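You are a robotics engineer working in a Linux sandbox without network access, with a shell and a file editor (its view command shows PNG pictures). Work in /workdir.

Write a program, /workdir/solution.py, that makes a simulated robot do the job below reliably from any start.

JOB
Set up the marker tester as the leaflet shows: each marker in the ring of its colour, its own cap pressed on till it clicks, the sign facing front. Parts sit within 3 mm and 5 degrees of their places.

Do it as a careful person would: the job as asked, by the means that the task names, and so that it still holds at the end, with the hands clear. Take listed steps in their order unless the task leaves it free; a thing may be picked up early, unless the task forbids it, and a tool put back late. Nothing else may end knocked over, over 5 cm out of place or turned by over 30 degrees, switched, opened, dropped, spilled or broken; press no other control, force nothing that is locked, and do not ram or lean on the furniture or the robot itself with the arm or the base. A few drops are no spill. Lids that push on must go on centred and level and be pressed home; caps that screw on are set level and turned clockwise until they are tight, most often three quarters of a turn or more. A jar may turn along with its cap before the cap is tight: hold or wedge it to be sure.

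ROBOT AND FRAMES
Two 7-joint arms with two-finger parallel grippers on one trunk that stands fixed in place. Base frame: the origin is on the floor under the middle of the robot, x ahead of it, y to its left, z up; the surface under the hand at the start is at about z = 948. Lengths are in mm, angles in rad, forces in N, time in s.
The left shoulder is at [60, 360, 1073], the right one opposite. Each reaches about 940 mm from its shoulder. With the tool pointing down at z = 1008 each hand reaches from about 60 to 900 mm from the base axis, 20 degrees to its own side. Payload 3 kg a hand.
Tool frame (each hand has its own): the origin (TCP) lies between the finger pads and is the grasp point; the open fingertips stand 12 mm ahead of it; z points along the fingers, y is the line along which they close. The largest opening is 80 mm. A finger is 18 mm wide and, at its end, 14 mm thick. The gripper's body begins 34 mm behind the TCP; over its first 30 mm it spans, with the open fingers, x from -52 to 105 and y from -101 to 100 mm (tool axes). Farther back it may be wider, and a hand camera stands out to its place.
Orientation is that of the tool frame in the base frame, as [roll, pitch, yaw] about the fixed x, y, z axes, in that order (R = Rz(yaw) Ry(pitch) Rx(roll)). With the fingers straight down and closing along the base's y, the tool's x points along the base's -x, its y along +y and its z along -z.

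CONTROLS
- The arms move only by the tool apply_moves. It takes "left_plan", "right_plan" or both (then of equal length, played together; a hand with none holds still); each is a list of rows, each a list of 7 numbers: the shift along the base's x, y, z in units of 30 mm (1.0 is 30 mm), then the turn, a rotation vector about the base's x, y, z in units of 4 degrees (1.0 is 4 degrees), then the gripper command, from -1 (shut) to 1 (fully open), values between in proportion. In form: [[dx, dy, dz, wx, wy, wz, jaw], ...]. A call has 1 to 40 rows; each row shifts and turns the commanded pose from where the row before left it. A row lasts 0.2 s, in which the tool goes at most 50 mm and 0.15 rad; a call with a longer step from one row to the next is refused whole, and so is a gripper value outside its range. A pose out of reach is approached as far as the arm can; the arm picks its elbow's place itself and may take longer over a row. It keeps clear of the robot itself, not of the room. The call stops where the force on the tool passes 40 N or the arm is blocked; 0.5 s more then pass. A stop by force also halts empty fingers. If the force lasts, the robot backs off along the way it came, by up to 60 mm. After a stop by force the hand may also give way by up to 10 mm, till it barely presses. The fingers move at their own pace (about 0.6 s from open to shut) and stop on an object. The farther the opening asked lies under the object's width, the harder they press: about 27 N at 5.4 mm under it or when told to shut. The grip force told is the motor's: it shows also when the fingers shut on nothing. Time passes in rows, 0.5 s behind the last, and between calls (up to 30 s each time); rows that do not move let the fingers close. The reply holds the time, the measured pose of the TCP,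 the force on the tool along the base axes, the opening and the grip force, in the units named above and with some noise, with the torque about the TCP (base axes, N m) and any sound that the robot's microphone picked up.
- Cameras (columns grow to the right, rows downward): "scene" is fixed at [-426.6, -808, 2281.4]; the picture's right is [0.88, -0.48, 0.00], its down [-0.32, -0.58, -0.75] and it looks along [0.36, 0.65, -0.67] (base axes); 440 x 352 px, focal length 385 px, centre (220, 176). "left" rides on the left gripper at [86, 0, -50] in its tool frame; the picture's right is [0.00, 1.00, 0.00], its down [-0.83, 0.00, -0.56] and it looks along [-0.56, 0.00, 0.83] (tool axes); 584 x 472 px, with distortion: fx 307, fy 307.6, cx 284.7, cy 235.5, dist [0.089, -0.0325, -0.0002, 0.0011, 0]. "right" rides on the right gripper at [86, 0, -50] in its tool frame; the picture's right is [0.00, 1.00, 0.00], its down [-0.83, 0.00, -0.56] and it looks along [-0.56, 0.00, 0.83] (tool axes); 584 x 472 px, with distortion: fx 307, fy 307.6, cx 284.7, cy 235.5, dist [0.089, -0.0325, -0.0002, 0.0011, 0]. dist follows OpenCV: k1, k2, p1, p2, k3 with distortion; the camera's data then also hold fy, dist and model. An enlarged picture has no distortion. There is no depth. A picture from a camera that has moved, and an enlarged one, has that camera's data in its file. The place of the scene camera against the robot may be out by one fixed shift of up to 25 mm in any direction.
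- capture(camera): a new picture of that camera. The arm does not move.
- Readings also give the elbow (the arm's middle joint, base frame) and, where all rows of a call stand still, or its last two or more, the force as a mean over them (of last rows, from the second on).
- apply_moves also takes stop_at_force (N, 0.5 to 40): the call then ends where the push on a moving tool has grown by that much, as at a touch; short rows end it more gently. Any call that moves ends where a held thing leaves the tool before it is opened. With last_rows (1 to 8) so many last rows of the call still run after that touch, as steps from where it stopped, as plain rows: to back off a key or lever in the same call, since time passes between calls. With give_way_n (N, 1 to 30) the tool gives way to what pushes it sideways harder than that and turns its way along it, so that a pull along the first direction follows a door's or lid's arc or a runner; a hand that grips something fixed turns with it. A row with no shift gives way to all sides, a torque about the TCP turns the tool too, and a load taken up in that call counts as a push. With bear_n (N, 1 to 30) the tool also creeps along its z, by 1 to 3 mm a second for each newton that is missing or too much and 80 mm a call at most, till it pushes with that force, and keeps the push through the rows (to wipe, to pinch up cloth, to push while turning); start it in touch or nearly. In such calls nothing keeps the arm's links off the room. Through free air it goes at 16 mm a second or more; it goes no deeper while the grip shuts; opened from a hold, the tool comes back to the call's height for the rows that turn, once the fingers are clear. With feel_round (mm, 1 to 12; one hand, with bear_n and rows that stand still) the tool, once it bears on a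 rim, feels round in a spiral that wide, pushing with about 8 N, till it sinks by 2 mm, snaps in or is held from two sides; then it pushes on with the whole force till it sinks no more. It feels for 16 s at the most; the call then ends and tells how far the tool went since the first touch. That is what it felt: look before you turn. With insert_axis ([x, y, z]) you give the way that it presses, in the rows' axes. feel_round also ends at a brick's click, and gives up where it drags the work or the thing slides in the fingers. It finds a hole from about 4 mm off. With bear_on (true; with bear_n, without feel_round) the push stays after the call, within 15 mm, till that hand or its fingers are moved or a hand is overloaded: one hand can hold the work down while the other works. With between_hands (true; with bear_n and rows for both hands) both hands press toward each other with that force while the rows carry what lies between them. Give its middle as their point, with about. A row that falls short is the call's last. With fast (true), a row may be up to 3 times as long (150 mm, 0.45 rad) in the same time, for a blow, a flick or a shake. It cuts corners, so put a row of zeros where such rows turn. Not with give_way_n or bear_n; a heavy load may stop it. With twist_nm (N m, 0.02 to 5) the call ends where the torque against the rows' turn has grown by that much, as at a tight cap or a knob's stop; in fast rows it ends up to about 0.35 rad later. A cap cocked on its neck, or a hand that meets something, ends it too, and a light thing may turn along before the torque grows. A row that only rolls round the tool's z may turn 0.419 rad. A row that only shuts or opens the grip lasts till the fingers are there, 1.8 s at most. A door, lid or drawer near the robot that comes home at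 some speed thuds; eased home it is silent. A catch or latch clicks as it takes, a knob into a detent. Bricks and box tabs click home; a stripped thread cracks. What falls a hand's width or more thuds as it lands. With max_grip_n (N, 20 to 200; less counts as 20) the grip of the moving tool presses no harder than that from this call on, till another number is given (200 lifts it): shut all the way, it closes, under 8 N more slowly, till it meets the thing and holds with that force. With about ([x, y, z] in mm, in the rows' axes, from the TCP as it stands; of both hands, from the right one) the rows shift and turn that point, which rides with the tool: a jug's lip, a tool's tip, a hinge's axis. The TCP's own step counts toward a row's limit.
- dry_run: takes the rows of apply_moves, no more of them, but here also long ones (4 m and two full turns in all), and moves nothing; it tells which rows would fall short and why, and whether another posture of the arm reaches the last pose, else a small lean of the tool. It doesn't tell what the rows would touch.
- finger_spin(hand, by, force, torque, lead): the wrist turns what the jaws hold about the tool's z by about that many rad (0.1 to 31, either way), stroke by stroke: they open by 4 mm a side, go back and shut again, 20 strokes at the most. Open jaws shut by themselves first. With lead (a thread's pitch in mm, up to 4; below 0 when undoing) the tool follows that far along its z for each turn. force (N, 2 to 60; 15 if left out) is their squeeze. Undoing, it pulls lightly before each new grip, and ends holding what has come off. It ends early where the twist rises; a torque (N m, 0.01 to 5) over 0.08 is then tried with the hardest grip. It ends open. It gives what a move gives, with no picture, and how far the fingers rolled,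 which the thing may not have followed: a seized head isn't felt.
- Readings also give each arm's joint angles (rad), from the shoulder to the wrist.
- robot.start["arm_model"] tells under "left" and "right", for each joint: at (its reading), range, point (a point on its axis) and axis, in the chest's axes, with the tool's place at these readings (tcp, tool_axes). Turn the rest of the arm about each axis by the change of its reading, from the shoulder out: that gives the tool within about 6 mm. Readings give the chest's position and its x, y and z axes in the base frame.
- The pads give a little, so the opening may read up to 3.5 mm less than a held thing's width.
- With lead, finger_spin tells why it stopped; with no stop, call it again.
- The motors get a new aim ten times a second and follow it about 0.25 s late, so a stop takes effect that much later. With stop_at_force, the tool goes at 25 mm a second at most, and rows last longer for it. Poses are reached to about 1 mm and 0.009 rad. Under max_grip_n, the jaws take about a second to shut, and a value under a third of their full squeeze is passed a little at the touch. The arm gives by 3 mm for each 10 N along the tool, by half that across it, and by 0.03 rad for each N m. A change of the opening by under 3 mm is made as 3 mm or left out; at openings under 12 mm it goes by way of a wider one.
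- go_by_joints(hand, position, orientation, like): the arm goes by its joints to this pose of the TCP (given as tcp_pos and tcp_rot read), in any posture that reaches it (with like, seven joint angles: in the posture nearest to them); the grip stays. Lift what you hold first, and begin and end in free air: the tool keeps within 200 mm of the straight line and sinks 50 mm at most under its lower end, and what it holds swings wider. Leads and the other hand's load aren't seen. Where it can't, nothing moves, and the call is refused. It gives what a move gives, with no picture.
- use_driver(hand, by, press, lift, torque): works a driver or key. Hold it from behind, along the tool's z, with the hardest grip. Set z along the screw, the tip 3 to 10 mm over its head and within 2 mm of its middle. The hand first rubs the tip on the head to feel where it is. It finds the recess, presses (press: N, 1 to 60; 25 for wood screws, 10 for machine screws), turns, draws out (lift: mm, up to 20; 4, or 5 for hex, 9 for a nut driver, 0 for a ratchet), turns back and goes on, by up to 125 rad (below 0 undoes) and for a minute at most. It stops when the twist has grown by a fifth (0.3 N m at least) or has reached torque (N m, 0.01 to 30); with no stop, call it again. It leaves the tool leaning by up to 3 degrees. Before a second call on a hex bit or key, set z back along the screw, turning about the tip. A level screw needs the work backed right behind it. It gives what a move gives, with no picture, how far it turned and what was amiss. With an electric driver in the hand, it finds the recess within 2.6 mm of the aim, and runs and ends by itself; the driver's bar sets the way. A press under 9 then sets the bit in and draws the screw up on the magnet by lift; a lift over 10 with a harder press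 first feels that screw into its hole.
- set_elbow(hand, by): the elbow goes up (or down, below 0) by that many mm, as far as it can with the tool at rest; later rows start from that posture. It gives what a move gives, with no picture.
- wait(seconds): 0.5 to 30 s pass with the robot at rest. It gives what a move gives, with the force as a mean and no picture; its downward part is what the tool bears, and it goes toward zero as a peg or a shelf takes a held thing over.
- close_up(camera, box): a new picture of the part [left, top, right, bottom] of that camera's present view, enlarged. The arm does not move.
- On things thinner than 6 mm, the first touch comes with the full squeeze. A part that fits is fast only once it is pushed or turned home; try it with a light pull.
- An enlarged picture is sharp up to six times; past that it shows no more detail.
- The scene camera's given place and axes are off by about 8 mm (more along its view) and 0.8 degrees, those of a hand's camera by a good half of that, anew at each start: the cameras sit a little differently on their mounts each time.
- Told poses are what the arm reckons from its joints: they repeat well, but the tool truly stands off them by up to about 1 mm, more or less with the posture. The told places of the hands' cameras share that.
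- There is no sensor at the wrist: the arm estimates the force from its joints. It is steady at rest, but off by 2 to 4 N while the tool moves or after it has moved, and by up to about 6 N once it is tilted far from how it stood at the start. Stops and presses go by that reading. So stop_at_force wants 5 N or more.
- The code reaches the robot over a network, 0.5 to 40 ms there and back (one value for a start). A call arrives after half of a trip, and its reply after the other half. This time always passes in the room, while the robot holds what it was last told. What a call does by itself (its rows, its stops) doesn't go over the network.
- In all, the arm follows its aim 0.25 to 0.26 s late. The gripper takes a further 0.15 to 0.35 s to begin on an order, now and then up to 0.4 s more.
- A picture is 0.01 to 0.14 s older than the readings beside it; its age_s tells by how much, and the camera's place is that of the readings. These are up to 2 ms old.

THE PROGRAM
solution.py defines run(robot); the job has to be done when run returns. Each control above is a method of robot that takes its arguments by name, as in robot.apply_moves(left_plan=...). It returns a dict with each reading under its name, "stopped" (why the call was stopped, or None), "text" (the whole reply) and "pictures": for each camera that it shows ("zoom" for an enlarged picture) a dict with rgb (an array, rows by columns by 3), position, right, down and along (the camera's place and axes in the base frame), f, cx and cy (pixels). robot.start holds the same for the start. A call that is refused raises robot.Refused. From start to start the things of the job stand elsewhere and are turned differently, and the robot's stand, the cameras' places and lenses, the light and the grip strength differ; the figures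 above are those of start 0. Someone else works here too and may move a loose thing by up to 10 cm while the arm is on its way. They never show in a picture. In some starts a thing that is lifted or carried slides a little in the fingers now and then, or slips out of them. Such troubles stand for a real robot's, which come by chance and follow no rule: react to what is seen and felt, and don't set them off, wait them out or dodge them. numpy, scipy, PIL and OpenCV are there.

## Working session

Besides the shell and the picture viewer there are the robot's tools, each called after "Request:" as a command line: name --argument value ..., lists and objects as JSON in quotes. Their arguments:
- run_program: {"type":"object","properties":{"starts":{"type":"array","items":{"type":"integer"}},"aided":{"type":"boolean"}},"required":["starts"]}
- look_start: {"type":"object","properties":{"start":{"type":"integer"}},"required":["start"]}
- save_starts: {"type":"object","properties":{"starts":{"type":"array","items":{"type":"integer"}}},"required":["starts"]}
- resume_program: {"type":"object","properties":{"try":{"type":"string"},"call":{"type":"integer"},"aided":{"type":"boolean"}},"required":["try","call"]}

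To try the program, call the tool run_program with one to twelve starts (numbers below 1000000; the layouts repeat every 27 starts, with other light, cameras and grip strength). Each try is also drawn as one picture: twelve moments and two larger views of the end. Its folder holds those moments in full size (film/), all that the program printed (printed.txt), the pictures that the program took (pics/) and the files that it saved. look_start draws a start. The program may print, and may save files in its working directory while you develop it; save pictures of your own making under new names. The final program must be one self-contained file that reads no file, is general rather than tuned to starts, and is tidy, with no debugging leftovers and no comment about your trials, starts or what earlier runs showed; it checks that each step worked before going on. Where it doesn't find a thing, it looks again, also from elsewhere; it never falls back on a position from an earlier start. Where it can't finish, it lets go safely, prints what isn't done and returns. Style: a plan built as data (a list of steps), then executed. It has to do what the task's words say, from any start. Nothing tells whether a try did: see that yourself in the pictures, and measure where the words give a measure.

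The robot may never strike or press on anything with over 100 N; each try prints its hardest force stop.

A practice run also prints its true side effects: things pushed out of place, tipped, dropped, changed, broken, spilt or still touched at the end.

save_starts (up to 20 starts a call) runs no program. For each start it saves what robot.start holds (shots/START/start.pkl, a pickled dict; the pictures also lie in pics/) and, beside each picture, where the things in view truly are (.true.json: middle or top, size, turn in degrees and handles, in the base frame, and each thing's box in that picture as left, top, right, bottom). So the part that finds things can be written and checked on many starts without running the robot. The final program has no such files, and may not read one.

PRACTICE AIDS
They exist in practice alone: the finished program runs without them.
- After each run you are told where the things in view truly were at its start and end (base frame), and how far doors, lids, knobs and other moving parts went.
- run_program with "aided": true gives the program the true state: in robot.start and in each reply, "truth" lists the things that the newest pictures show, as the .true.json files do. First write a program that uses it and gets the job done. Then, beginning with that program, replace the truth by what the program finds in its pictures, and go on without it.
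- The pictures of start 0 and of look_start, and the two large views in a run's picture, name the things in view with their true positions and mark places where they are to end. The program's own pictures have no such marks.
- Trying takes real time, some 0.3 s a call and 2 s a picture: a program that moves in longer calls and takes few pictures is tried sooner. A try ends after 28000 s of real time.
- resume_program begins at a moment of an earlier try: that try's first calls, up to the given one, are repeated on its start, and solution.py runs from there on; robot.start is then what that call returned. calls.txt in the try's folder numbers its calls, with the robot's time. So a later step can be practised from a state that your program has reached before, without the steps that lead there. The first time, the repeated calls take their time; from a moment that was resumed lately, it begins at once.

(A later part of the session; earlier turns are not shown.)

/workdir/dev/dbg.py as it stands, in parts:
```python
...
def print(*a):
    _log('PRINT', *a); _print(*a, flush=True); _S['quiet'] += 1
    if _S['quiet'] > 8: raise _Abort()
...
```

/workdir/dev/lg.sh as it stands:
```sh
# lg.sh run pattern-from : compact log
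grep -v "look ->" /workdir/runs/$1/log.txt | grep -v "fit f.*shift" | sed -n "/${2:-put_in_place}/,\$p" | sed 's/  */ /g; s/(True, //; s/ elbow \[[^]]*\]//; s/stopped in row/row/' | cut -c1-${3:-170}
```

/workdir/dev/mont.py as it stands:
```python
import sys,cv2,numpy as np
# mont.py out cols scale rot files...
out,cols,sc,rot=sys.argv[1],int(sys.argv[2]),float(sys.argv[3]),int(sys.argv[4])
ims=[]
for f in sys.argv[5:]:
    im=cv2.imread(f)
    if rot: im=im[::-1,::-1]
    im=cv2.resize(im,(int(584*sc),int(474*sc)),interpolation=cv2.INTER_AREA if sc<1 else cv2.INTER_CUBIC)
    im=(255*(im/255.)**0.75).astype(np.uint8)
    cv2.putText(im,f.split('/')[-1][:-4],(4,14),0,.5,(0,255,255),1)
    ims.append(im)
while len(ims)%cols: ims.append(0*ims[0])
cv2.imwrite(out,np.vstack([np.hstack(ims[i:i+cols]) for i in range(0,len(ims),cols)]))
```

View /tmp/m.png

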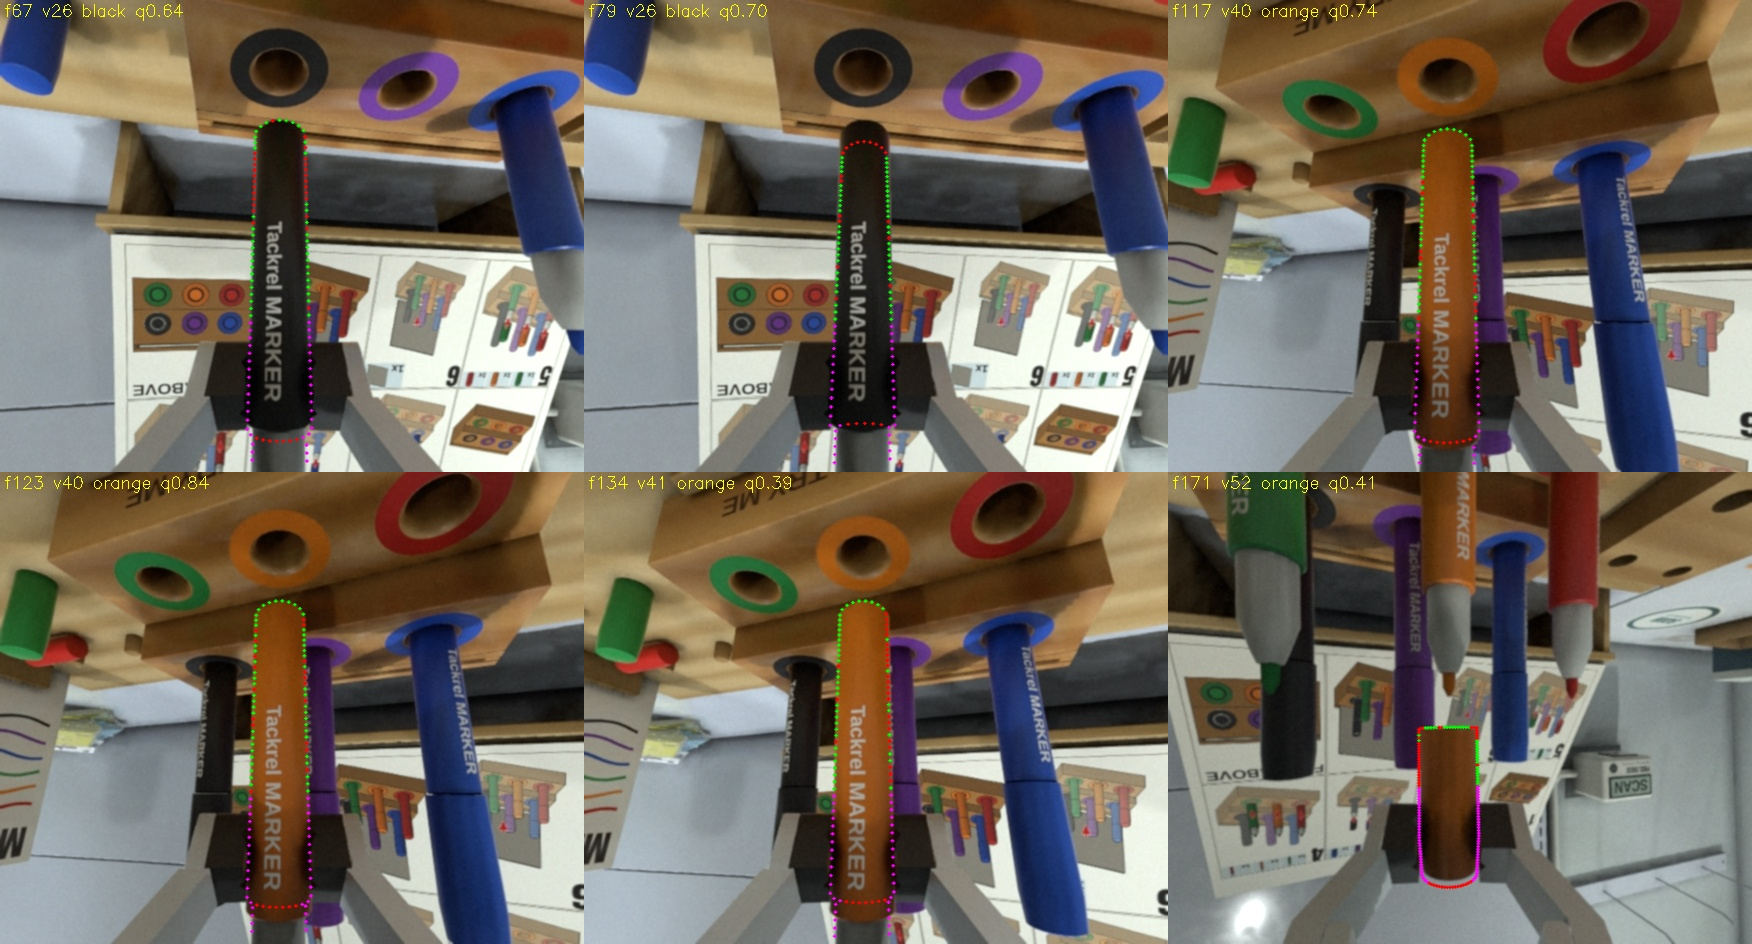

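```bash
cd /workdir && awk '$2>=486 && $2<=506' runs/014_start3/calls.txt; awk '$2>=678 && $2<=696' runs/014_start1/calls.txt
cat > solution.py <<'E'
import numpy as np
def run(robot):
    def sign(tag):
        r = robot.capture(camera='left')
        t = [t for t in r['truth'] if 'sign' in t['name'] and 'holder' not in t['name']]
        print(tag, [(x['name'], x.get('centre'), x.get('tilt')) for x in t], flush=True)
    def mv(d=(0,0,0), w=24, n=1, **k):
        r = robot.apply_moves(right_plan=[[d[0]/30/n, d[1]/30/n, d[2]/30/n, 0,0,0, w/40-1]]*n, **k)
        print('   mv', d, w, '->', r['time'], r['right_tcp_pos'], r['right_opening'], r['right_grip_force'], r['right_contact_force'], r.get('heard'), r['stopped'])
    sign('held')
    mv(w=7); sign('7')
    mv(w=24); sign('24')
    for push in (14, -14):
        for cage in (7, 5.5):
            mv((push,0,0), n=4); sign('pushed')
            mv((-push,0,0), n=4); sign('back')
            mv(w=cage); sign('cage')
            mv(w=24); sign('free')
    mv(w=0); sign('shut')
    mv(w=24); sign('free')
    mv(w=0); sign('shut')
    mv(w=6.5); sign('6.5')
    mv(w=24); sign('free')
    mv((0,0,45), n=4); sign('risen')
E
```

```text
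337 489.1 s apply_moves
338 489.1 s close_up
339 490.1 s apply_moves
340 491.0 s apply_moves
341 491.9 s apply_moves
342 494.6 s apply_moves
343 495.7 s apply_moves
344 495.7 s dry_run
345 499.2 s apply_moves
346 499.2 s capture
347 499.3 s dry_run
348 502.8 s apply_moves
349 502.8 s close_up
350 504.6 s apply_moves
351 506.0 s apply_moves
352 506.0 s dry_run
417 680.0 s apply_moves
418 680.0 s close_up
419 681.0 s apply_moves
420 682.0 s apply_moves
421 684.8 s apply_moves
422 685.9 s apply_moves
423 686.0 s dry_run
424 689.3 s apply_moves
425 689.3 s capture
426 689.4 s dry_run
427 692.9 s apply_moves
428 692.9 s close_up
429 694.6 s apply_moves
430 695.8 s apply_moves
431 695.8 s dry_run
```

Request:
resume_program --try "014_start3" --call 342 --aided true

```text
start 3: the program ran to its end; ended at 523 s after 49 calls; force stops 0; side effects: none; picture: runs/015_start3/film.png
truly, at the start (base frame, mm): tester marker middle [790.0, 285.0, 1022.0], turned -90.0 degrees; tester marker middle [720.0, 285.0, 1022.0], turned -90.0 degrees; tester marker middle [790.0, 345.0, 1022.0], turned -90.0 degrees; tester marker middle [650.0, 285.0, 1022.0], turned -90.0 degrees; tester marker middle [720.0, 345.0, 1022.0], turned -90.0 degrees; tester marker middle [650.0, 345.0, 1022.0], turned -90.0 degrees; marker sign middle [755.0, -172.0, 1046.0], turned 180.0 degrees; marker cap middle [790.0, -105.0, 982.0], turned -90.0 degrees; marker cap middle [650.0, -45.0, 982.0], turned -90.0 degrees; marker cap middle [720.0, -45.0, 982.0], turned -90.0 degrees; marker cap middle [790.0, -45.0, 982.0], turned -90.0 degrees; marker cap middle [650.0, -105.0, 982.0], turned -90.0 degrees; marker cap middle [720.0, -105.0, 982.0], turned -90.0 degrees
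truly, at the end (base frame, mm): tester marker middle [708.0, 162.0, 1030.0], turned -90.0 degrees; tester marker middle [708.0, 110.0, 1030.0], turned -89.0 degrees; tester marker middle [708.0, 58.0, 1030.0], turned -50.0 degrees; tester marker middle [754.0, 162.0, 1050.0], turned -100.0 degrees; tester marker middle [754.0, 110.0, 1050.0], turned -80.0 degrees; tester marker middle [754.0, 58.0, 1050.0], turned -100.0 degrees; marker sign middle [786.0, 110.0, 1081.0], turned -90.0 degrees; marker cap middle [708.0, 162.0, 1082.0], turned -81.0 degrees; marker cap middle [708.0, 110.0, 1082.0], turned -91.0 degrees; marker cap middle [708.0, 58.0, 1082.0], turned -60.0 degrees; marker cap middle [754.0, 162.0, 1102.0], turned -111.0 degrees; marker cap middle [754.0, 110.0, 1102.0], turned -61.0 degrees; marker cap middle [754.0, 58.0, 1102.0], turned -80.0 degrees; wooden marker stand middle [741.0, 110.0, 986.0], turned -90.0 degrees; marker tester leaflet middle [988.0, 170.0, 1171.0], turned -90.0 degrees; marker kit board middle [725.0, 110.0, 965.0], turned -90.0 degrees
truly, parts that move: kitchen scale tare button slides from 0 (shut) to 2 (open) mm: -0 at the start, -0 to -0 on the way, -0 at the end
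[('marker sign', [788.0, 110.0, 1081.0], 1)]
   mv (14, 0, 0) 24 -> 503.1 [803.4, 44.6, 1154.8] 23.9 0.1 [2.5, 0.8, 1.2] None None
pushed [('marker sign', [793.0, 110.0, 1081.0], 2)]
   mv (-14, 0, 0) 24 -> 504.4 [789.8, 44.5, 1154.6] 23.9 0.0 [2.6, 0.3, 0.3] None None
back [('marker sign', [793.0, 110.0, 1081.0], 3)]
   mv (0, 0, 0) 5.5 -> 505.5 [789.8, 44.6, 1154.6] 6.1 0.0 [2.5, 0.4, 0.1] None None
cage [('marker sign', [789.0, 110.0, 1081.0], 0)]
   mv (0, 0, 0) 24 -> 506.7 [789.8, 44.6, 1154.6] 23.9 0.0 [2.6, 0.4, 0.2] None None
free [('marker sign', [786.0, 110.0, 1081.0], 3)]
   mv (-14, 0, 0) 24 -> 508.0 [775.5, 44.4, 1154.4] 23.9 0.1 [2.6, 0.9, -0.3] None None
pushed [('marker sign', [786.0, 110.0, 1081.0], 3)]
   mv (14, 0, 0) 24 -> 509.3 [790.1, 44.2, 1154.5] 23.9 0.0 [1.5, 1.1, -0.8] None None
back [('marker sign', [786.0, 110.0, 1081.0], 3)]
   mv (0, 0, 0) 7 -> 510.4 [790.0, 44.2, 1154.4] 8.0 0.1 [1.5, 1.3, -0.5] None None
cage [('marker sign', [789.0, 110.0, 1081.0], 1)]
   mv (0, 0, 0) 24 -> 511.4 [790.0, 44.2, 1154.4] 23.9 0.1 [1.5, 1.3, -0.5] None None
free [('marker sign', [786.0, 110.0, 1081.0], 3)]
   mv (-14, 0, 0) 24 -> 512.7 [776.3, 44.8, 1155.0] 23.9 0.0 [1.8, 0.0, 0.9] None None
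pushed [('marker sign', [786.0, 110.0, 1081.0], 3)]
   mv (14, 0, 0) 24 -> 514.0 [789.5, 44.0, 1154.3] 23.9 0.0 [1.8, 0.2, -0.1] None None
back [('marker sign', [786.0, 110.0, 1081.0], 3)]
   mv (0, 0, 0) 5.5 -> 515.1 [789.5, 44.6, 1154.8] 5.7 0.1 [2.4, 0.4, -0.8] None None
cage [('marker sign', [789.0, 110.0, 1081.0], 1)]
   mv (0, 0, 0) 24 -> 516.1 [789.5, 44.6, 1154.8] 23.6 0.1 [2.5, 0.4, -0.7] None None
free [('marker sign', [786.0, 110.0, 1081.0], 3)]
   mv (0, 0, 0) 0 -> 517.2 [789.5, 44.6, 1154.8] 3.0 28.3 [2.3, 0.3, -0.7] None None
shut [('marker sign', [790.0, 110.0, 1081.0], 0)]
   mv (0, 0, 0) 24 -> 518.4 [789.5, 44.6, 1154.8] 23.9 0.0 [2.4, 0.4, -0.8] None None
free [('marker sign', [786.0, 110.0, 1081.0], 3)]
   mv (0, 0, 0) 0 -> 519.5 [789.5, 44.6, 1154.8] 3.0 28.1 [2.4, 0.3, -0.8] None None
shut [('marker sign', [790.0, 110.0, 1081.0], 0)]
   mv (0, 0, 0) 6.5 -> 520.7 [789.5, 44.6, 1154.8] 6.1 0.0 [2.5, 0.4, -0.8] None None
6.5 [('marker sign', [789.0, 110.0, 1081.0], 1)]
   mv (0, 0, 0) 24 -> 521.8 [789.5, 44.6, 1154.8] 23.9 0.1 [2.4, 0.3, -0.9] None None
free [('marker sign', [786.0, 110.0, 1081.0], 3)]
   mv (0, 0, 45) 24 -> 523.3 [789.4, 44.3, 1199.9] 23.9 0.1 [3.8, 0.7, -0.4] None None
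risen [('marker sign', [786.0, 110.0, 1081.0], 3)]
```

```bash
cd /workdir && cat runs/015_start3/printed.txt; ls runs/015_start3/pics | head -50
```

```text
held [('marker sign', [790.0, 110.0, 1081.0], 0)]
   mv (0, 0, 0) 7 -> 495.7 [789.6, 44.0, 1154.2] 8.0 0.0 [2.4, 0.1, -0.6] None None
7 [('marker sign', [790.0, 110.0, 1081.0], 0)]
   mv (0, 0, 0) 24 -> 496.9 [789.7, 44.0, 1154.1] 23.9 0.1 [2.5, 0.1, -0.6] None None
24 [('marker sign', [793.0, 110.0, 1081.0], 3)]
   mv (14, 0, 0) 24 -> 498.2 [803.5, 44.7, 1154.6] 23.9 0.0 [2.3, 0.4, -0.9] None None
pushed [('marker sign', [793.0, 110.0, 1081.0], 3)]
   mv (-14, 0, 0) 24 -> 499.5 [789.7, 44.2, 1154.9] 23.9 0.0 [2.6, 0.3, 0.0] None None
back [('marker sign', [793.0, 110.0, 1081.0], 3)]
   mv (0, 0, 0) 7 -> 500.6 [789.6, 44.4, 1155.0] 8.0 0.2 [2.6, 0.5, 0.0] None None
cage [('marker sign', [788.0, 110.0, 1081.0], 1)]
   mv (0, 0, 0) 24 -> 501.8 [789.5, 44.4, 1155.0] 23.9 0.0 [2.7, 0.5, 0.1] None None
free [('marker sign', [788.0, 110.0, 1081.0], 1)]
   mv (14, 0, 0) 24 -> 503.1 [803.4, 44.6, 1154.8] 23.9 0.1 [2.5, 0.8, 1.2] None None
pushed [('marker sign', [793.0, 110.0, 1081.0], 2)]
   mv (-14, 0, 0) 24 -> 504.4 [789.8, 44.5, 1154.6] 23.9 0.0 [2.6, 0.3, 0.3] None None
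back [('marker sign', [793.0, 110.0, 1081.0], 3)]
   mv (0, 0, 0) 5.5 -> 505.5 [789.8, 44.6, 1154.6] 6.1 0.0 [2.5, 0.4, 0.1] None None
cage [('marker sign', [789.0, 110.0, 1081.0], 0)]
   mv (0, 0, 0) 24 -> 506.7 [789.8, 44.6, 1154.6] 23.9 0.0 [2.6, 0.4, 0.2] None None
free [('marker sign', [786.0, 110.0, 1081.0], 3)]
   mv (-14, 0, 0) 24 -> 508.0 [775.5, 44.4, 1154.4] 23.9 0.1 [2.6, 0.9, -0.3] None None
pushed [('marker sign', [786.0, 110.0, 1081.0], 3)]
   mv (14, 0, 0) 24 -> 509.3 [790.1, 44.2, 1154.5] 23.9 0.0 [1.5, 1.1, -0.8] None None
back [('marker sign', [786.0, 110.0, 1081.0], 3)]
   mv (0, 0, 0) 7 -> 510.4 [790.0, 44.2, 1154.4] 8.0 0.1 [1.5, 1.3, -0.5] None None
cage [('marker sign', [789.0, 110.0, 1081.0], 1)]
   mv (0, 0, 0) 24 -> 511.4 [790.0, 44.2, 1154.4] 23.9 0.1 [1.5, 1.3, -0.5] None None
free [('marker sign', [786.0, 110.0, 1081.0], 3)]
   mv (-14, 0, 0) 24 -> 512.7 [776.3, 44.8, 1155.0] 23.9 0.0 [1.8, 0.0, 0.9] None None
pushed [('marker sign', [786.0, 110.0, 1081.0], 3)]
   mv (14, 0, 0) 24 -> 514.0 [789.5, 44.0, 1154.3] 23.9 0.0 [1.8, 0.2, -0.1] None None
back [('marker sign', [786.0, 110.0, 1081.0], 3)]
   mv (0, 0, 0) 5.5 -> 515.1 [789.5, 44.6, 1154.8] 5.7 0.1 [2.4, 0.4, -0.8] None None
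cage [('marker sign', [789.0, 110.0, 1081.0], 1)]
   mv (0, 0, 0) 24 -> 516.1 [789.5, 44.6, 1154.8] 23.6 0.1 [2.5, 0.4, -0.7] None None
free [('marker sign', [786.0, 110.0, 1081.0], 3)]
   mv (0, 0, 0) 0 -> 517.2 [789.5, 44.6, 1154.8] 3.0 28.3 [2.3, 0.3, -0.7] None None
shut [('marker sign', [790.0, 110.0, 1081.0], 0)]
   mv (0, 0, 0) 24 -> 518.4 [789.5, 44.6, 1154.8] 23.9 0.0 [2.4, 0.4, -0.8] None None
free [('marker sign', [786.0, 110.0, 1081.0], 3)]
   mv (0, 0, 0) 0 -> 519.5 [789.5, 44.6, 1154.8] 3.0 28.1 [2.4, 0.3, -0.8] None None
shut [('marker sign', [790.0, 110.0, 1081.0], 0)]
   mv (0, 0, 0) 6.5 -> 520.7 [789.5, 44.6, 1154.8] 6.1 0.0 [2.5, 0.4, -0.8] None None
6.5 [('marker sign', [789.0, 110.0, 1081.0], 1)]
   mv (0, 0, 0) 24 -> 521.8 [789.5, 44.6, 1154.8] 23.9 0.1 [2.4, 0.3, -0.9] None None
free [('marker sign', [786.0, 110.0, 1081.0], 3)]
   mv (0, 0, 45) 24 -> 523.3 [789.4, 44.3, 1199.9] 23.9 0.1 [3.8, 0.7, -0.4] None None
risen [('marker sign', [786.0, 110.0, 1081.0], 3)]
387_left.json
387_left.png
389_left.json
389_left.png
391_left.json
391_left.png
393_left.json
393_left.png
395_left.json
395_left.png
397_left.json
397_left.png
399_left.json
399_left.png
401_left.json
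401_left.png
403_left.json
403_left.png
405_left.json
405_left.png
407_left.json
407_left.png
409_left.json
409_left.png
411_left.json
411_left.png
413_left.json
413_left.png
415_left.json
415_left.png
417_left.json
417_left.png
419_left.json
419_left.png
421_left.json
421_left.png
423_left.json
423_left.png
426_left.json
426_left.png
428_left.json
428_left.png
430_left.json
430_left.png
432_left.json
432_left.png
434_left.json
434_left.png
436_left.json
436_left.png
```

```bash
cd /workdir && cat > solution.py <<'E'
import numpy as np
def run(robot):
    st = dict(p=None)
    def sign(tag):
        r = robot.capture(camera='left')
        t = [t for t in r['truth'] if 'sign' in t['name'] and 'holder' not in t['name']]
        print(tag, [(x.get('centre'), x.get('tilt')) for x in t], st['p'], flush=True)
    def mv(d=(0,0,0), w=24, n=1, **k):
        r = robot.apply_moves(right_plan=[[d[0]/30/n, d[1]/30/n, d[2]/30/n, 0,0,0, w/40-1]]*n, **k)
        st['p'] = r['right_tcp_pos']
    def to(x, step=1.0):
        d = x - st['p'][0]
        mv((d, 0, 0), n=int(max(1, np.ceil(abs(d) / step))))
    mv(w=24); sign('24')
    robot.capture(camera='right')
    robot.close_up(camera='right', box=[236, 0, 336, 80])
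    for side, push in ((-1, 11), (-1, 12), (-1, 13), (-1, 14), (-1, 15), (1, 11), (1, 12.5), (1, 14)):
        to(790 - side * 17.5, 1.5); to(790, 4); sign('reset')
        to(790 + side * push); sign('push %s' % (side * push))
        to(790, 4); sign('   back')
        robot.wait(seconds=25); sign('   waited')
E
```

```text
(no output)
```

Request:
resume_program --try "014_start3" --call 342 --aided true

```text
start 3: the program ran to its end; ended at 772 s after 76 calls; force stops 0; side effects: none; picture: runs/016_start3/film.png
truly, at the start (base frame, mm): tester marker middle [790.0, 285.0, 1022.0], turned -90.0 degrees; tester marker middle [720.0, 285.0, 1022.0], turned -90.0 degrees; tester marker middle [790.0, 345.0, 1022.0], turned -90.0 degrees; tester marker middle [650.0, 285.0, 1022.0], turned -90.0 degrees; tester marker middle [720.0, 345.0, 1022.0], turned -90.0 degrees; tester marker middle [650.0, 345.0, 1022.0], turned -90.0 degrees; marker sign middle [755.0, -172.0, 1046.0], turned 180.0 degrees; marker cap middle [790.0, -105.0, 982.0], turned -90.0 degrees; marker cap middle [650.0, -45.0, 982.0], turned -90.0 degrees; marker cap middle [720.0, -45.0, 982.0], turned -90.0 degrees; marker cap middle [790.0, -45.0, 982.0], turned -90.0 degrees; marker cap middle [650.0, -105.0, 982.0], turned -90.0 degrees; marker cap middle [720.0, -105.0, 982.0], turned -90.0 degrees
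truly, at the end (base frame, mm): tester marker middle [708.0, 162.0, 1030.0], turned -90.0 degrees; tester marker middle [708.0, 110.0, 1030.0], turned -89.0 degrees; tester marker middle [708.0, 58.0, 1030.0], turned -50.0 degrees; tester marker middle [754.0, 162.0, 1050.0], turned -100.0 degrees; tester marker middle [754.0, 110.0, 1050.0], turned -80.0 degrees; tester marker middle [754.0, 58.0, 1050.0], turned -100.0 degrees; marker sign middle [793.0, 110.0, 1081.0], turned -90.0 degrees; marker cap middle [708.0, 162.0, 1082.0], turned -81.0 degrees; marker cap middle [708.0, 110.0, 1082.0], turned -91.0 degrees; marker cap middle [708.0, 58.0, 1082.0], turned -60.0 degrees; marker cap middle [754.0, 162.0, 1102.0], turned -111.0 degrees; marker cap middle [754.0, 110.0, 1102.0], turned -61.0 degrees; marker cap middle [754.0, 58.0, 1102.0], turned -80.0 degrees; wooden marker stand middle [741.0, 110.0, 986.0], turned -90.0 degrees; marker kit board middle [725.0, 110.0, 965.0], turned -90.0 degrees; marker tester leaflet middle [988.0, 170.0, 1171.0], turned -90.0 degrees
24 [([793.0, 110.0, 1081.0], 3)] [789.6, 44.2, 1154.2]
reset [([793.0, 110.0, 1081.0], 3)] [790.8, 44.6, 1154.5]
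push -11 [([789.0, 110.0, 1081.0], 0)] [779.1, 44.5, 1154.8]
   back [([793.0, 110.0, 1081.0], 3)] [788.9, 44.9, 1155.0]
   waited [([793.0, 110.0, 1081.0], 3)] [788.9, 44.9, 1155.0]
reset [([793.0, 110.0, 1081.0], 3)] [790.1, 44.3, 1154.3]
push -12 [([786.0, 110.0, 1081.0], 3)] [778.2, 44.7, 1154.5]
   back [([786.0, 110.0, 1081.0], 3)] [790.3, 45.0, 1155.0]
   waited [([786.0, 110.0, 1081.0], 3)] [790.3, 45.0, 1155.0]
reset [([793.0, 110.0, 1081.0], 3)] [789.8, 44.4, 1155.0]
push -13 [([786.0, 110.0, 1081.0], 3)] [777.0, 44.2, 1155.1]
   back [([786.0, 110.0, 1081.0], 3)] [789.7, 44.1, 1154.7]
   waited [([786.0, 110.0, 1081.0], 3)] [789.7, 44.1, 1154.7]
reset [([793.0, 110.0, 1081.0], 3)] [790.5, 43.8, 1154.8]
push -14 [([788.0, 110.0, 1081.0], 2)] [775.8, 44.6, 1154.6]
   back [([788.0, 110.0, 1081.0], 2)] [790.0, 44.5, 1154.6]
   waited [([788.0, 110.0, 1081.0], 2)] [790.0, 44.5, 1154.6]
reset [([793.0, 110.0, 1081.0], 3)] [789.8, 45.0, 1154.5]
push -15 [([786.0, 110.0, 1081.0], 3)] [775.2, 44.6, 1154.7]
   back [([786.0, 110.0, 1081.0], 3)] [789.9, 44.8, 1154.4]
   waited [([786.0, 110.0, 1081.0], 3)] [789.9, 44.8, 1154.4]
reset [([786.0, 110.0, 1081.0], 3)] [789.6, 44.8, 1154.4]
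push 11 [([791.0, 110.0, 1081.0], 1)] [800.5, 44.3, 1154.5]
   back [([793.0, 110.0, 1081.0], 3)] [790.3, 44.1, 1154.2]
   waited [([793.0, 110.0, 1081.0], 3)] [790.3, 44.1, 1154.2]
reset [([786.0, 110.0, 1081.0], 3)] [789.4, 44.2, 1154.2]
push 12.5 [([791.0, 110.0, 1081.0], 1)] [801.8, 44.1, 1154.6]
   back [([791.0, 110.0, 1081.0], 1)] [790.6, 44.4, 1154.6]
   waited [([791.0, 110.0, 1081.0], 1)] [790.6, 44.4, 1154.6]
reset [([786.0, 110.0, 1081.0], 3)] [789.5, 44.4, 1154.4]
push 14 [([793.0, 110.0, 1081.0], 3)] [804.2, 44.4, 1154.8]
   back [([793.0, 110.0, 1081.0], 3)] [790.3, 43.8, 1154.6]
   waited [([793.0, 110.0, 1081.0], 3)] [790.3, 43.8, 1154.6]
```

```bash
cd /workdir && cat runs/016_start3/printed.txt; ls runs/016_start3/pics | head -8
```

```text
24 [([793.0, 110.0, 1081.0], 3)] [789.6, 44.2, 1154.2]
reset [([793.0, 110.0, 1081.0], 3)] [790.8, 44.6, 1154.5]
push -11 [([789.0, 110.0, 1081.0], 0)] [779.1, 44.5, 1154.8]
   back [([793.0, 110.0, 1081.0], 3)] [788.9, 44.9, 1155.0]
   waited [([793.0, 110.0, 1081.0], 3)] [788.9, 44.9, 1155.0]
reset [([793.0, 110.0, 1081.0], 3)] [790.1, 44.3, 1154.3]
push -12 [([786.0, 110.0, 1081.0], 3)] [778.2, 44.7, 1154.5]
   back [([786.0, 110.0, 1081.0], 3)] [790.3, 45.0, 1155.0]
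   waited [([786.0, 110.0, 1081.0], 3)] [790.3, 45.0, 1155.0]
reset [([793.0, 110.0, 1081.0], 3)] [789.8, 44.4, 1155.0]
push -13 [([786.0, 110.0, 1081.0], 3)] [777.0, 44.2, 1155.1]
   back [([786.0, 110.0, 1081.0], 3)] [789.7, 44.1, 1154.7]
   waited [([786.0, 110.0, 1081.0], 3)] [789.7, 44.1, 1154.7]
reset [([793.0, 110.0, 1081.0], 3)] [790.5, 43.8, 1154.8]
push -14 [([788.0, 110.0, 1081.0], 2)] [775.8, 44.6, 1154.6]
   back [([788.0, 110.0, 1081.0], 2)] [790.0, 44.5, 1154.6]
   waited [([788.0, 110.0, 1081.0], 2)] [790.0, 44.5, 1154.6]
reset [([793.0, 110.0, 1081.0], 3)] [789.8, 45.0, 1154.5]
push -15 [([786.0, 110.0, 1081.0], 3)] [775.2, 44.6, 1154.7]
   back [([786.0, 110.0, 1081.0], 3)] [789.9, 44.8, 1154.4]
   waited [([786.0, 110.0, 1081.0], 3)] [789.9, 44.8, 1154.4]
reset [([786.0, 110.0, 1081.0], 3)] [789.6, 44.8, 1154.4]
push 11 [([791.0, 110.0, 1081.0], 1)] [800.5, 44.3, 1154.5]
   back [([793.0, 110.0, 1081.0], 3)] [790.3, 44.1, 1154.2]
   waited [([793.0, 110.0, 1081.0], 3)] [790.3, 44.1, 1154.2]
reset [([786.0, 110.0, 1081.0], 3)] [789.4, 44.2, 1154.2]
push 12.5 [([791.0, 110.0, 1081.0], 1)] [801.8, 44.1, 1154.6]
   back [([791.0, 110.0, 1081.0], 1)] [790.6, 44.4, 1154.6]
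   waited [([791.0, 110.0, 1081.0], 1)] [790.6, 44.4, 1154.6]
reset [([786.0, 110.0, 1081.0], 3)] [789.5, 44.4, 1154.4]
push 14 [([793.0, 110.0, 1081.0], 3)] [804.2, 44.4, 1154.8]
   back [([793.0, 110.0, 1081.0], 3)] [790.3, 43.8, 1154.6]
   waited [([793.0, 110.0, 1081.0], 3)] [790.3, 43.8, 1154.6]
389_left.json
389_left.png
390_right.json
390_right.png
391_zoom.json
391_zoom.png
394_left.json
394_left.png
```

```bash
cd /workdir && python3 dev/mont.py /tmp/m.png 3 1 0 runs/016_start3/pics/389_left.png runs/016_start3/pics/390_right.png runs/016_start3/pics/391_zoom.png
```

```text
(no output)
```

View /tmp/m.png

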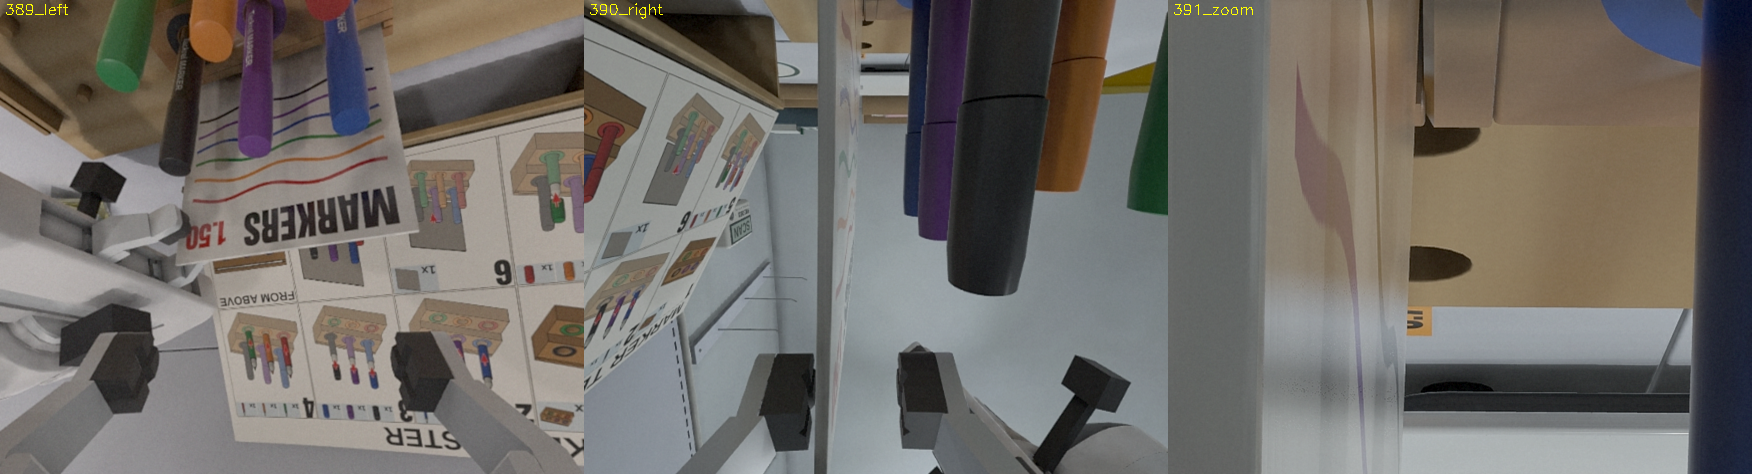

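```bash
cd /workdir && cat > solution.py <<'E'
import numpy as np
from scipy.spatial.transform import Rotation as Ro
def run(robot):
    st = dict(p=None, R=None)
    def sign():
        r = robot.capture(camera='left')
        t = [t for t in r['truth'] if 'sign' in t['name'] and 'holder' not in t['name']]
        return [(x.get('centre')[0], x.get('tilt')) for x in t][0]
    def mv(d=(0,0,0), w=24, n=1, wy=0, **k):
        r = robot.apply_moves(right_plan=[[d[0]/30/n, d[1]/30/n, d[2]/30/n, 0,wy/4/n,0, w/40-1]]*n, **k)
        st['p'] = r['right_tcp_pos']; st['F'] = r['right_contact_force']
        st['R'] = Ro.from_euler('xyz', r['right_tcp_rot']).as_matrix()
    def lean(): return np.degrees(np.arcsin(-st['R'][2, 1] * np.sign(st['R'][0, 1])))
    def to(x, a, w, step=1.0):
        d = x - st['p'][0]
        mv((d, 0, 1154.5 - st['p'][2]), w, n=int(max(2, np.ceil(abs(d) / step))), wy=a - lean())
    mv(w=0); print(st['p'], lean())
    for d, a in ((3, .5), (-3, -.5), (2, .2), (-2, -.2), (4, .9), (-4, -.9), (3, 0), (-3, 0), (3, 1), (-3, -1), (3, .5), (3, .5), (-3, -.5), (-3, -.5)):
        to(790 + d, a, 0); s0 = sign(); p0 = (st['p'][0], round(lean(), 2), st['F'])
        mv(w=24); robot.wait(seconds=3)
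        print('grip', d, a, s0, '->', sign(), p0, (st['p'][0], round(lean(), 2), st['F']), flush=True)
        to(790, 0, 24); mv(w=0)
    for d in (3.5, -3.5, 2.5, -2.5, 3.5, -3.5):
        mv(w=5.5); to(790 - np.sign(d) * 7, 0, 5.5); s1 = sign()
        to(790 + d, 0, 5.5); s0 = sign()
        mv(w=24); robot.wait(seconds=3)
        print('cage', d, s1, s0, '->', sign(), st['p'], flush=True)
        to(790, 0, 24)
E
```

```text
(no output)
```

Request:
resume_program --try "014_start3" --call 342 --aided true

```text
start 3: the program ran to its end; ended at 679 s after 153 calls; force stops 0; side effects: none; picture: runs/017_start3/film.png
truly, at the start (base frame, mm): tester marker middle [790.0, 285.0, 1022.0], turned -90.0 degrees; tester marker middle [720.0, 285.0, 1022.0], turned -90.0 degrees; tester marker middle [790.0, 345.0, 1022.0], turned -90.0 degrees; tester marker middle [650.0, 285.0, 1022.0], turned -90.0 degrees; tester marker middle [720.0, 345.0, 1022.0], turned -90.0 degrees; tester marker middle [650.0, 345.0, 1022.0], turned -90.0 degrees; marker sign middle [755.0, -172.0, 1046.0], turned 180.0 degrees; marker cap middle [790.0, -105.0, 982.0], turned -90.0 degrees; marker cap middle [650.0, -45.0, 982.0], turned -90.0 degrees; marker cap middle [720.0, -45.0, 982.0], turned -90.0 degrees; marker cap middle [790.0, -45.0, 982.0], turned -90.0 degrees; marker cap middle [650.0, -105.0, 982.0], turned -90.0 degrees; marker cap middle [720.0, -105.0, 982.0], turned -90.0 degrees
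truly, at the end (base frame, mm): tester marker middle [708.0, 162.0, 1030.0], turned -90.0 degrees; tester marker middle [708.0, 110.0, 1030.0], turned -89.0 degrees; tester marker middle [708.0, 58.0, 1030.0], turned -50.0 degrees; tester marker middle [754.0, 162.0, 1050.0], turned -100.0 degrees; tester marker middle [754.0, 110.0, 1050.0], turned -80.0 degrees; tester marker middle [754.0, 58.0, 1050.0], turned -100.0 degrees; marker sign middle [786.0, 110.0, 1081.0], turned -90.0 degrees; marker cap middle [708.0, 162.0, 1082.0], turned -81.0 degrees; marker cap middle [708.0, 110.0, 1082.0], turned -91.0 degrees; marker cap middle [708.0, 58.0, 1082.0], turned -60.0 degrees; marker cap middle [754.0, 162.0, 1102.0], turned -111.0 degrees; marker cap middle [754.0, 110.0, 1102.0], turned -61.0 degrees; marker cap middle [754.0, 58.0, 1102.0], turned -80.0 degrees; wooden marker stand middle [741.0, 110.0, 986.0], turned -90.0 degrees; marker kit board middle [725.0, 110.0, 965.0], turned -90.0 degrees; marker tester leaflet middle [988.0, 170.0, 1171.0], turned -90.0 degrees
[789.3, 44.0, 1156.2] -0.011285529316014613
grip 3 0.5 (791.0, 1) -> (791.0, 1) (792.3, np.float64(0.77), [2.1, 0.5, 3.3]) (792.2, np.float64(0.73), [2.8, 0.7, -1.3])
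grip -3 -0.5 (789.0, 1) -> (786.0, 3) (787.3, np.float64(-0.89), [3.5, 1.8, 0.6]) (787.3, np.float64(-0.88), [2.9, 1.6, 0.9])
grip 2 0.2 (791.0, 0) -> (791.0, 1) (791.5, np.float64(0.4), [1.9, 1.9, 1.3]) (792.4, np.float64(0.43), [2.5, 1.2, 0.7])
grip -2 -0.2 (789.0, 1) -> (789.0, 1) (787.5, np.float64(-0.7), [3.9, 0.1, 0.3]) (787.5, np.float64(-0.2), [2.7, 0.5, 0.6])
grip 4 0.9 (792.0, 1) -> (793.0, 3) (793.6, np.float64(1.07), [0.2, 1.0, 0.5]) (793.7, np.float64(1.07), [1.8, 0.8, 0.0])
grip -4 -0.9 (788.0, 1) -> (788.0, 1) (786.7, np.float64(-1.16), [3.1, 0.7, 0.9]) (786.7, np.float64(-1.18), [2.4, 0.6, 0.7])
grip 3 0 (791.0, 1) -> (791.0, 1) (792.8, np.float64(0.66), [1.3, 0.8, 0.3]) (792.9, np.float64(0.16), [2.9, 0.8, 0.0])
grip -3 0 (789.0, 1) -> (789.0, 1) (787.6, np.float64(-0.66), [4.4, 0.3, 3.3]) (787.6, np.float64(-0.74), [2.8, 0.1, -0.7])
grip 3 1 (792.0, 1) -> (793.0, 3) (793.0, np.float64(1.29), [3.9, 1.1, -1.0]) (792.9, np.float64(1.64), [2.7, 0.9, -0.1])
grip -3 -1 (789.0, 1) -> (786.0, 3) (787.3, np.float64(-1.02), [4.5, 0.7, -1.2]) (787.3, np.float64(-1.05), [4.5, 0.5, -0.8])
grip 3 0.5 (791.0, 1) -> (791.0, 1) (792.6, np.float64(0.84), [1.0, 0.8, -1.2]) (793.8, np.float64(0.34), [3.1, 0.8, -0.9])
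grip 3 0.5 (791.0, 1) -> (791.0, 1) (792.4, np.float64(0.75), [1.4, 0.0, 0.9]) (793.1, np.float64(0.71), [2.6, 0.5, 0.8])
grip -3 -0.5 (789.0, 1) -> (788.0, 1) (787.3, np.float64(-0.76), [3.5, 0.2, 0.0]) (786.4, np.float64(-0.27), [2.1, 0.8, 0.1])
grip -3 -0.5 (789.0, 1) -> (788.0, 1) (787.7, np.float64(-0.74), [5.2, 1.4, 0.5]) (787.6, np.float64(-0.74), [3.9, 1.4, 0.5])
cage 3.5 (786.0, 3) (790.0, 0) -> (793.0, 3) [791.9, 44.3, 1154.1]
cage -3.5 (793.0, 3) (788.0, 2) -> (786.0, 3) [786.7, 44.4, 1155.2]
cage 2.5 (786.0, 3) (791.0, 1) -> (791.0, 1) [793.0, 44.1, 1155.1]
cage -2.5 (793.0, 3) (789.0, 1) -> (789.0, 1) [787.2, 44.9, 1154.6]
cage 3.5 (786.0, 3) (792.0, 1) -> (792.0, 1) [793.5, 45.0, 1154.5]
cage -3.5 (793.0, 3) (789.0, 1) -> (786.0, 3) [786.3, 44.4, 1154.1]
```

```bash
cd /workdir && sh dev/lg.sh 014_start1 'put_in_place' 175 | sed '/put_in_place sign/,$d' | grep -v "refit\|mouth_ev\|grip ->\|press_down\|heard snap\|DONE\|touched=False"; echo; sh dev/lg.sh 014_start3 'put_in_place' 175 | sed '/put_in_place sign/,$d' | grep "sight_held\|touched=True\|PRINT"
```

```text
[ 76 118] put_in_place black marker call 68
[ 76 118] choose_transfer -> black marker final=True left cost 4.3 open 30 pick [ 648.1 395.4 1043.9] az -20 tilt 39 place [ 752. 108.2 1071.4] az -20 tilt 40
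[ 97 156] sight_held_rod -> goal off [-0.1 0.1 -0.3] held black marker at [ 753.7 107.6 1104.9] tilt 0.7 head -25 err [-1.3 -0.4 1.9] (tilt 1 yaw 1.0)
[ 99 169] stopped: row 11 (left hand): the force on the tool changed by as much as was asked; the commanded pose now l call 82
[ 102 169] feel -> touched=True off [-0.2 0.7 4.1] F [1.1, -1.3, 0.2]
[ 105 176] put_in_place blue marker call 85
[ 105 176] choose_transfer -> blue marker final=True left cost 4.0 open 30 pick [ 648.2 335.1 1044. ] az -10 tilt 35 place [ 752.4 212.1 1071.6] az -20 tilt 35
[ 121 209] sight_held_rod -> goal off [-0.1 -0.2 -0.1] held blue marker at [ 756.1 211.8 1103.7] tilt 1.6 head 136 err [ 0.1 -0.2 -1.3] (tilt 1 yaw -10.0)
[ 129 231] put_in_place purple marker call 104
[ 129 231] choose_transfer -> purple marker final=True left cost 7.6 open 30 pick [ 718.1 394.9 1043.8] az -10 tilt 45 place [ 751.8 159.5 1071.3] az -0 tilt 45
[ 149 277] sight_held_rod -> goal off [-0.3 0.1 -0.1] held purple marker at [ 754. 159.6 1099.5] tilt 0.2 head 161 err [ 0. -0.4 -0.5] (tilt 1 yaw 9.0)
[ 156 292] put_in_place purple cap call 122
[ 156 292] choose_transfer -> purple cap final=True left cost 6.6 open 32 pick [648.6 -54. 997.9] az -40 tilt 35 place [ 752.3 160.1 1118. ] az -20 tilt 35
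[ 173 322] sight_held_rod -> goal off [ 0. -0.5 0.2] held purple cap at [ 754.6 159.6 1148. ] tilt 2.0 head -12 err [ 1.6 -0.4 -0. ] (tilt 1 yaw 20.0)
[ 184 348] put_in_place black cap call 139
[ 190 358] tell_ends -> (np.True_, 'black cap at [701. -45. 969.4] tilt 90.0 head -141 err [0. 0. 0.4] (tilt 90 yaw 221.0)')
[ 190 359] choose_transfer -> black cap final=False left cost 12.6 open 54 pick [701. -45. 977.6] az -51 tilt -0 place [610.8 139.8 977.6] az -101 tilt -0
[ 222 427] choose_transfer -> black cap final=True left cost 9.0 open 28 pick [598.2 142.7 977.5] az 169 tilt -45 place [ 745.8 106.3 1115.5] az 9 tilt 45
[ 244 473] sight_held_rod -> goal off [0.1 0.1 0.3] held black cap at [ 756.9 106.9 1148.6] tilt 0.5 head -25 err [ 1.9 -0.1 0.6] (tilt 0 yaw -65.0)
[ 254 502] put_in_place blue cap call 178
[ 262 514] tell_ends -> (np.True_, 'blue cap at [774.8 -11.5 969.4] tilt 90.0 head -25 err [-2.2 0.5 0.4] (tilt 90 yaw -24.0)')
[ 262 515] choose_transfer -> blue cap final=False right cost 20.9 open 31 pick [758.1 -4.7 977.1] az 145 tilt 1 place [628.5 136. 977.1] az -15 tilt 0
[ 298 581] choose_transfer -> blue cap final=True left cost 9.6 open 28 pick [599. 143.9 977.1] az 165 tilt -45 place [ 746.2 213.6 1115.5] az -15 tilt 45
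[ 311 599] PRINT Trouble: the blue cap is no longer where it was
[ 311 599] put_in_place blue cap call 205
[ 311 599] find blue cap
[ 322 616] find -> blue cap at [610.5 134.9 969.4] tilt 90.0 head 166 err [ 0.5 -0.1 1.4] (tilt 90 yaw -14.0)
[ 324 621] tell_ends -> (np.True_, 'blue cap at [609.7 134.9 969.4] tilt 90.0 head 166 err [-0.3 -0.1 1.4] (tilt 90 yaw -14.0)')
[ 324 621] choose_transfer -> blue cap final=True left cost 8.8 open 28 pick [596.8 138. 977.5] az 166 tilt -45 place [ 746.1 213.4 1115.5] az -14 tilt 45
[ 347 667] sight_held_rod -> goal off [-0.4 0. 0.2] held blue cap at [ 755.2 210.5 1146.9] tilt 1.1 head -17 err [ 1.2 -0.5 -0.1] (tilt 0 yaw 241.0)
[ 359 702] put_in_place orange marker call 234
[ 359 702] choose_transfer -> orange marker final=True left cost 3.9 open 30 pick [ 718.2 334.4 1040. ] az 0 tilt 40 place [ 706. 159.9 1047.4] az -10 tilt 40
[ 375 730] sight_held_rod -> goal off [-0.4 -0.2 0.1] held orange marker at [ 708.7 160.1 1080. ] tilt 1.4 head 161 err [ 0.7 0.1 -1. ] (tilt 1 yaw -10.0)
[ 378 740] stopped: row 7 (left hand): the force on the tool changed by as much as was asked; the commanded pose now li call 250
[ 380 740] feel -> touched=True off [-0.4 -0.2 26.8] F [3.6, -0.3, -1.3]
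[ 383 747] sight_held_rod -> goal off [-0.6 -0.2 -0.1] held orange marker at [ 706.4 159.8 1084.4] tilt 0.6 head -19 err [-0.6 -0.2 -0.6] (tilt 2 yaw -10.0)
[ 392 770] put_in_place green marker call 262
[ 392 770] choose_transfer -> green marker final=True left cost 7.4 open 30 pick [ 788.2 395.2 1044.4] az -20 tilt 35 place [ 706.2 107. 1051.6] az 20 tilt 35
[ 414 808] sight_held_rod -> goal off [ 0.1 -0. -0.2] held green marker at [ 708.9 107.8 1083.6] tilt 2.5 head -152 err [-0.1 -0.2 -2.4] (tilt 1 yaw 40.0)
[ 423 833] put_in_place red marker call 281
[ 423 833] choose_transfer -> red marker final=True left cost 5.8 open 30 pick [ 788.5 335.3 1044.3] az -30 tilt 35 place [ 706.5 212.5 1051.6] az -30 tilt 35
[ 442 868] sight_held_rod -> goal off [-0.1 -0.1 -0.2] held red marker at [ 707.7 212.3 1085.6] tilt 0.6 head 162 err [-0.3 0.3 0.6] (tilt 0 yaw 0.0)
[ 449 888] put_in_place orange cap call 300
[ 460 905] tell_ends -> (np.True_, 'orange cap at [633.5 11.5 969.4] tilt 90.0 head 53 err [-0.5 -0.5 1.4] (tilt 90 yaw 53.0)')
[ 460 910] choose_transfer -> orange cap final=False right cost 10.0 open 54 pick [633.5 11.5 979. ] az -37 tilt 10 place [610.8 89.8 979. ] az 73 tilt 10
[ 496 978] choose_transfer -> orange cap final=True left cost 9.7 open 28 pick [597.7 94.3 977. ] az 163 tilt -45 place [ 700.1 162. 1095.5] az -17 tilt 45
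[ 522 1031] sight_held_rod -> goal off [-0.2 -0.2 0.2] held orange cap at [ 710.8 159.4 1128.2] tilt 0.7 head -55 err [ 0.8 -0.6 0.2] (tilt 0 yaw 268.0)
[ 535 1069] put_in_place green cap call 342
[ 535 1069] choose_transfer -> green cap final=True right cost 10.3 open 32 pick [718.1 4.3 997.4] az 10 tilt 41 place [ 706.3 106.4 1097.8] az 40 tilt 40
[ 557 1108] sight_held_rod -> goal off [0.1 0.2 0.3] held green cap at [ 708.9 109. 1126.6] tilt 1.6 head 29 err [0.9 1. 0.6] (tilt 1 yaw 30.0)
[ 568 1138] put_in_place red cap call 362
[ 573 1147] tell_ends -> (np.True_, 'red cap at [778.1 -69.9 969.4] tilt 90.0 head 118 err [-0.9 0.1 1.4] (tilt 90 yaw 118.0)')
[ 573 1148] choose_transfer -> red cap final=False left cost 17.7 open 31 pick [782.4 -77.8 980. ] az -72 tilt 30 place [620. 239.5 980. ] az -2 tilt 30
[ 599 1205] stopped: row 11 (left hand): the force on the tool changed by as much as was asked; the commanded pose now l call 379
[ 602 1205] feel -> touched=True off [-0.1 -0.2 1.6] F [1.5, -1.2, 0.6]
[ 605 1210] choose_transfer -> red cap final=True left cost 8.3 open 28 pick [597.3 240. 977.2] az 178 tilt -40 place [ 699.9 213.3 1095.5] az -12 tilt 50
[ 631 1260] sight_held_rod -> goal off [-0.4 -0.1 0.2] held red cap at [ 709.3 210.4 1127.1] tilt 0.7 head -58 err [ 1.3 -0.6 0.1] (tilt 0 yaw -65.0)

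[ 94 152] sight_held_rod -> goal off [ 0.4 0.2 -0. ] held black marker at [ 754.4 58.9 1100.9] tilt 0.9 head 134 err [ 0.4 -0.1 -0.1] (tilt 1 yaw -10.0)
[ 118 209] sight_held_rod -> goal off [-0.3 0. -0. ] held blue marker at [ 753.6 162.9 1105.6] tilt 0.5 head 148 err [ 0.6 -0.1 -0.4] (tilt 0 yaw -10.0)
[ 146 272] sight_held_rod -> goal off [-0.4 0.3 -0. ] held purple marker at [ 754.5 110.5 1099.7] tilt 0.1 head -42 err [ 0.5 0.5 -0.3] (tilt 1 yaw 10.0)
[ 171 318] sight_held_rod -> goal off [ 0.1 -0.4 0.1] held purple cap at [ 754.4 110.7 1147.3] tilt 1.9 head -178 err [ 0.4 -0.3 -0.7] (tilt 0 yaw 30.0)
[ 200 386] sight_held_rod -> goal off [ 0.1 -0.7 0.3] held black cap at [ 754. 57. 1147.] tilt 0.6 head -72 err [ 1. -1. 0.] (tilt 0 yaw 10.0)
[ 257 487] sight_held_rod -> goal off [-0.3 -0.2 0.2] held blue cap at [ 754.3 162.4 1148. ] tilt 1.6 head -63 err [ 1.3 -0.6 0. ] (tilt 1 yaw -21.0)
[ 286 549] sight_held_rod -> goal off [-0.4 0. -0.1] held orange marker at [ 708.9 110.8 1079.9] tilt 1.6 head 178 err [ 0.9 -0.2 -2.1] (tilt 0 yaw 1.0)
[ 315 619] sight_held_rod -> goal off [-0.3 -0.1 -0.3] held green marker at [ 708.8 58.7 1084. ] tilt 2.9 head -162 err [ 0.8 0.7 -2. ] (tilt 0 yaw 40.0)
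[ 342 681] sight_held_rod -> goal off [-0.1 -0.1 -0.2] held red marker at [ 709.2 161.8 1084.3] tilt 0.6 head 141 err [ 0.2 -0.2 -0.7] (tilt 0 yaw 0.0)
[ 369 742] sight_held_rod -> goal off [-0.4 -0.4 0.2] held orange cap at [ 706.4 110.8 1126.8] tilt 0.8 head -53 err [ 1.4 -0.2 -0.2] (tilt 1 yaw -1.0)
[ 402 809] sight_held_rod -> goal off [ 0.4 -0.3 0.3] held green cap at [ 708.5 58.6 1127.9] tilt 0.9 head 56 err [ 1.5 0.6 -0.1] (tilt 1 yaw 30.0)
[ 440 889] sight_held_rod -> goal off [-0.2 0.3 0.1] held red cap at [ 709.3 162.5 1126.9] tilt 0.5 head -91 err [ 1.3 -0.5 -0.1] (tilt 0 yaw 9.0)
```

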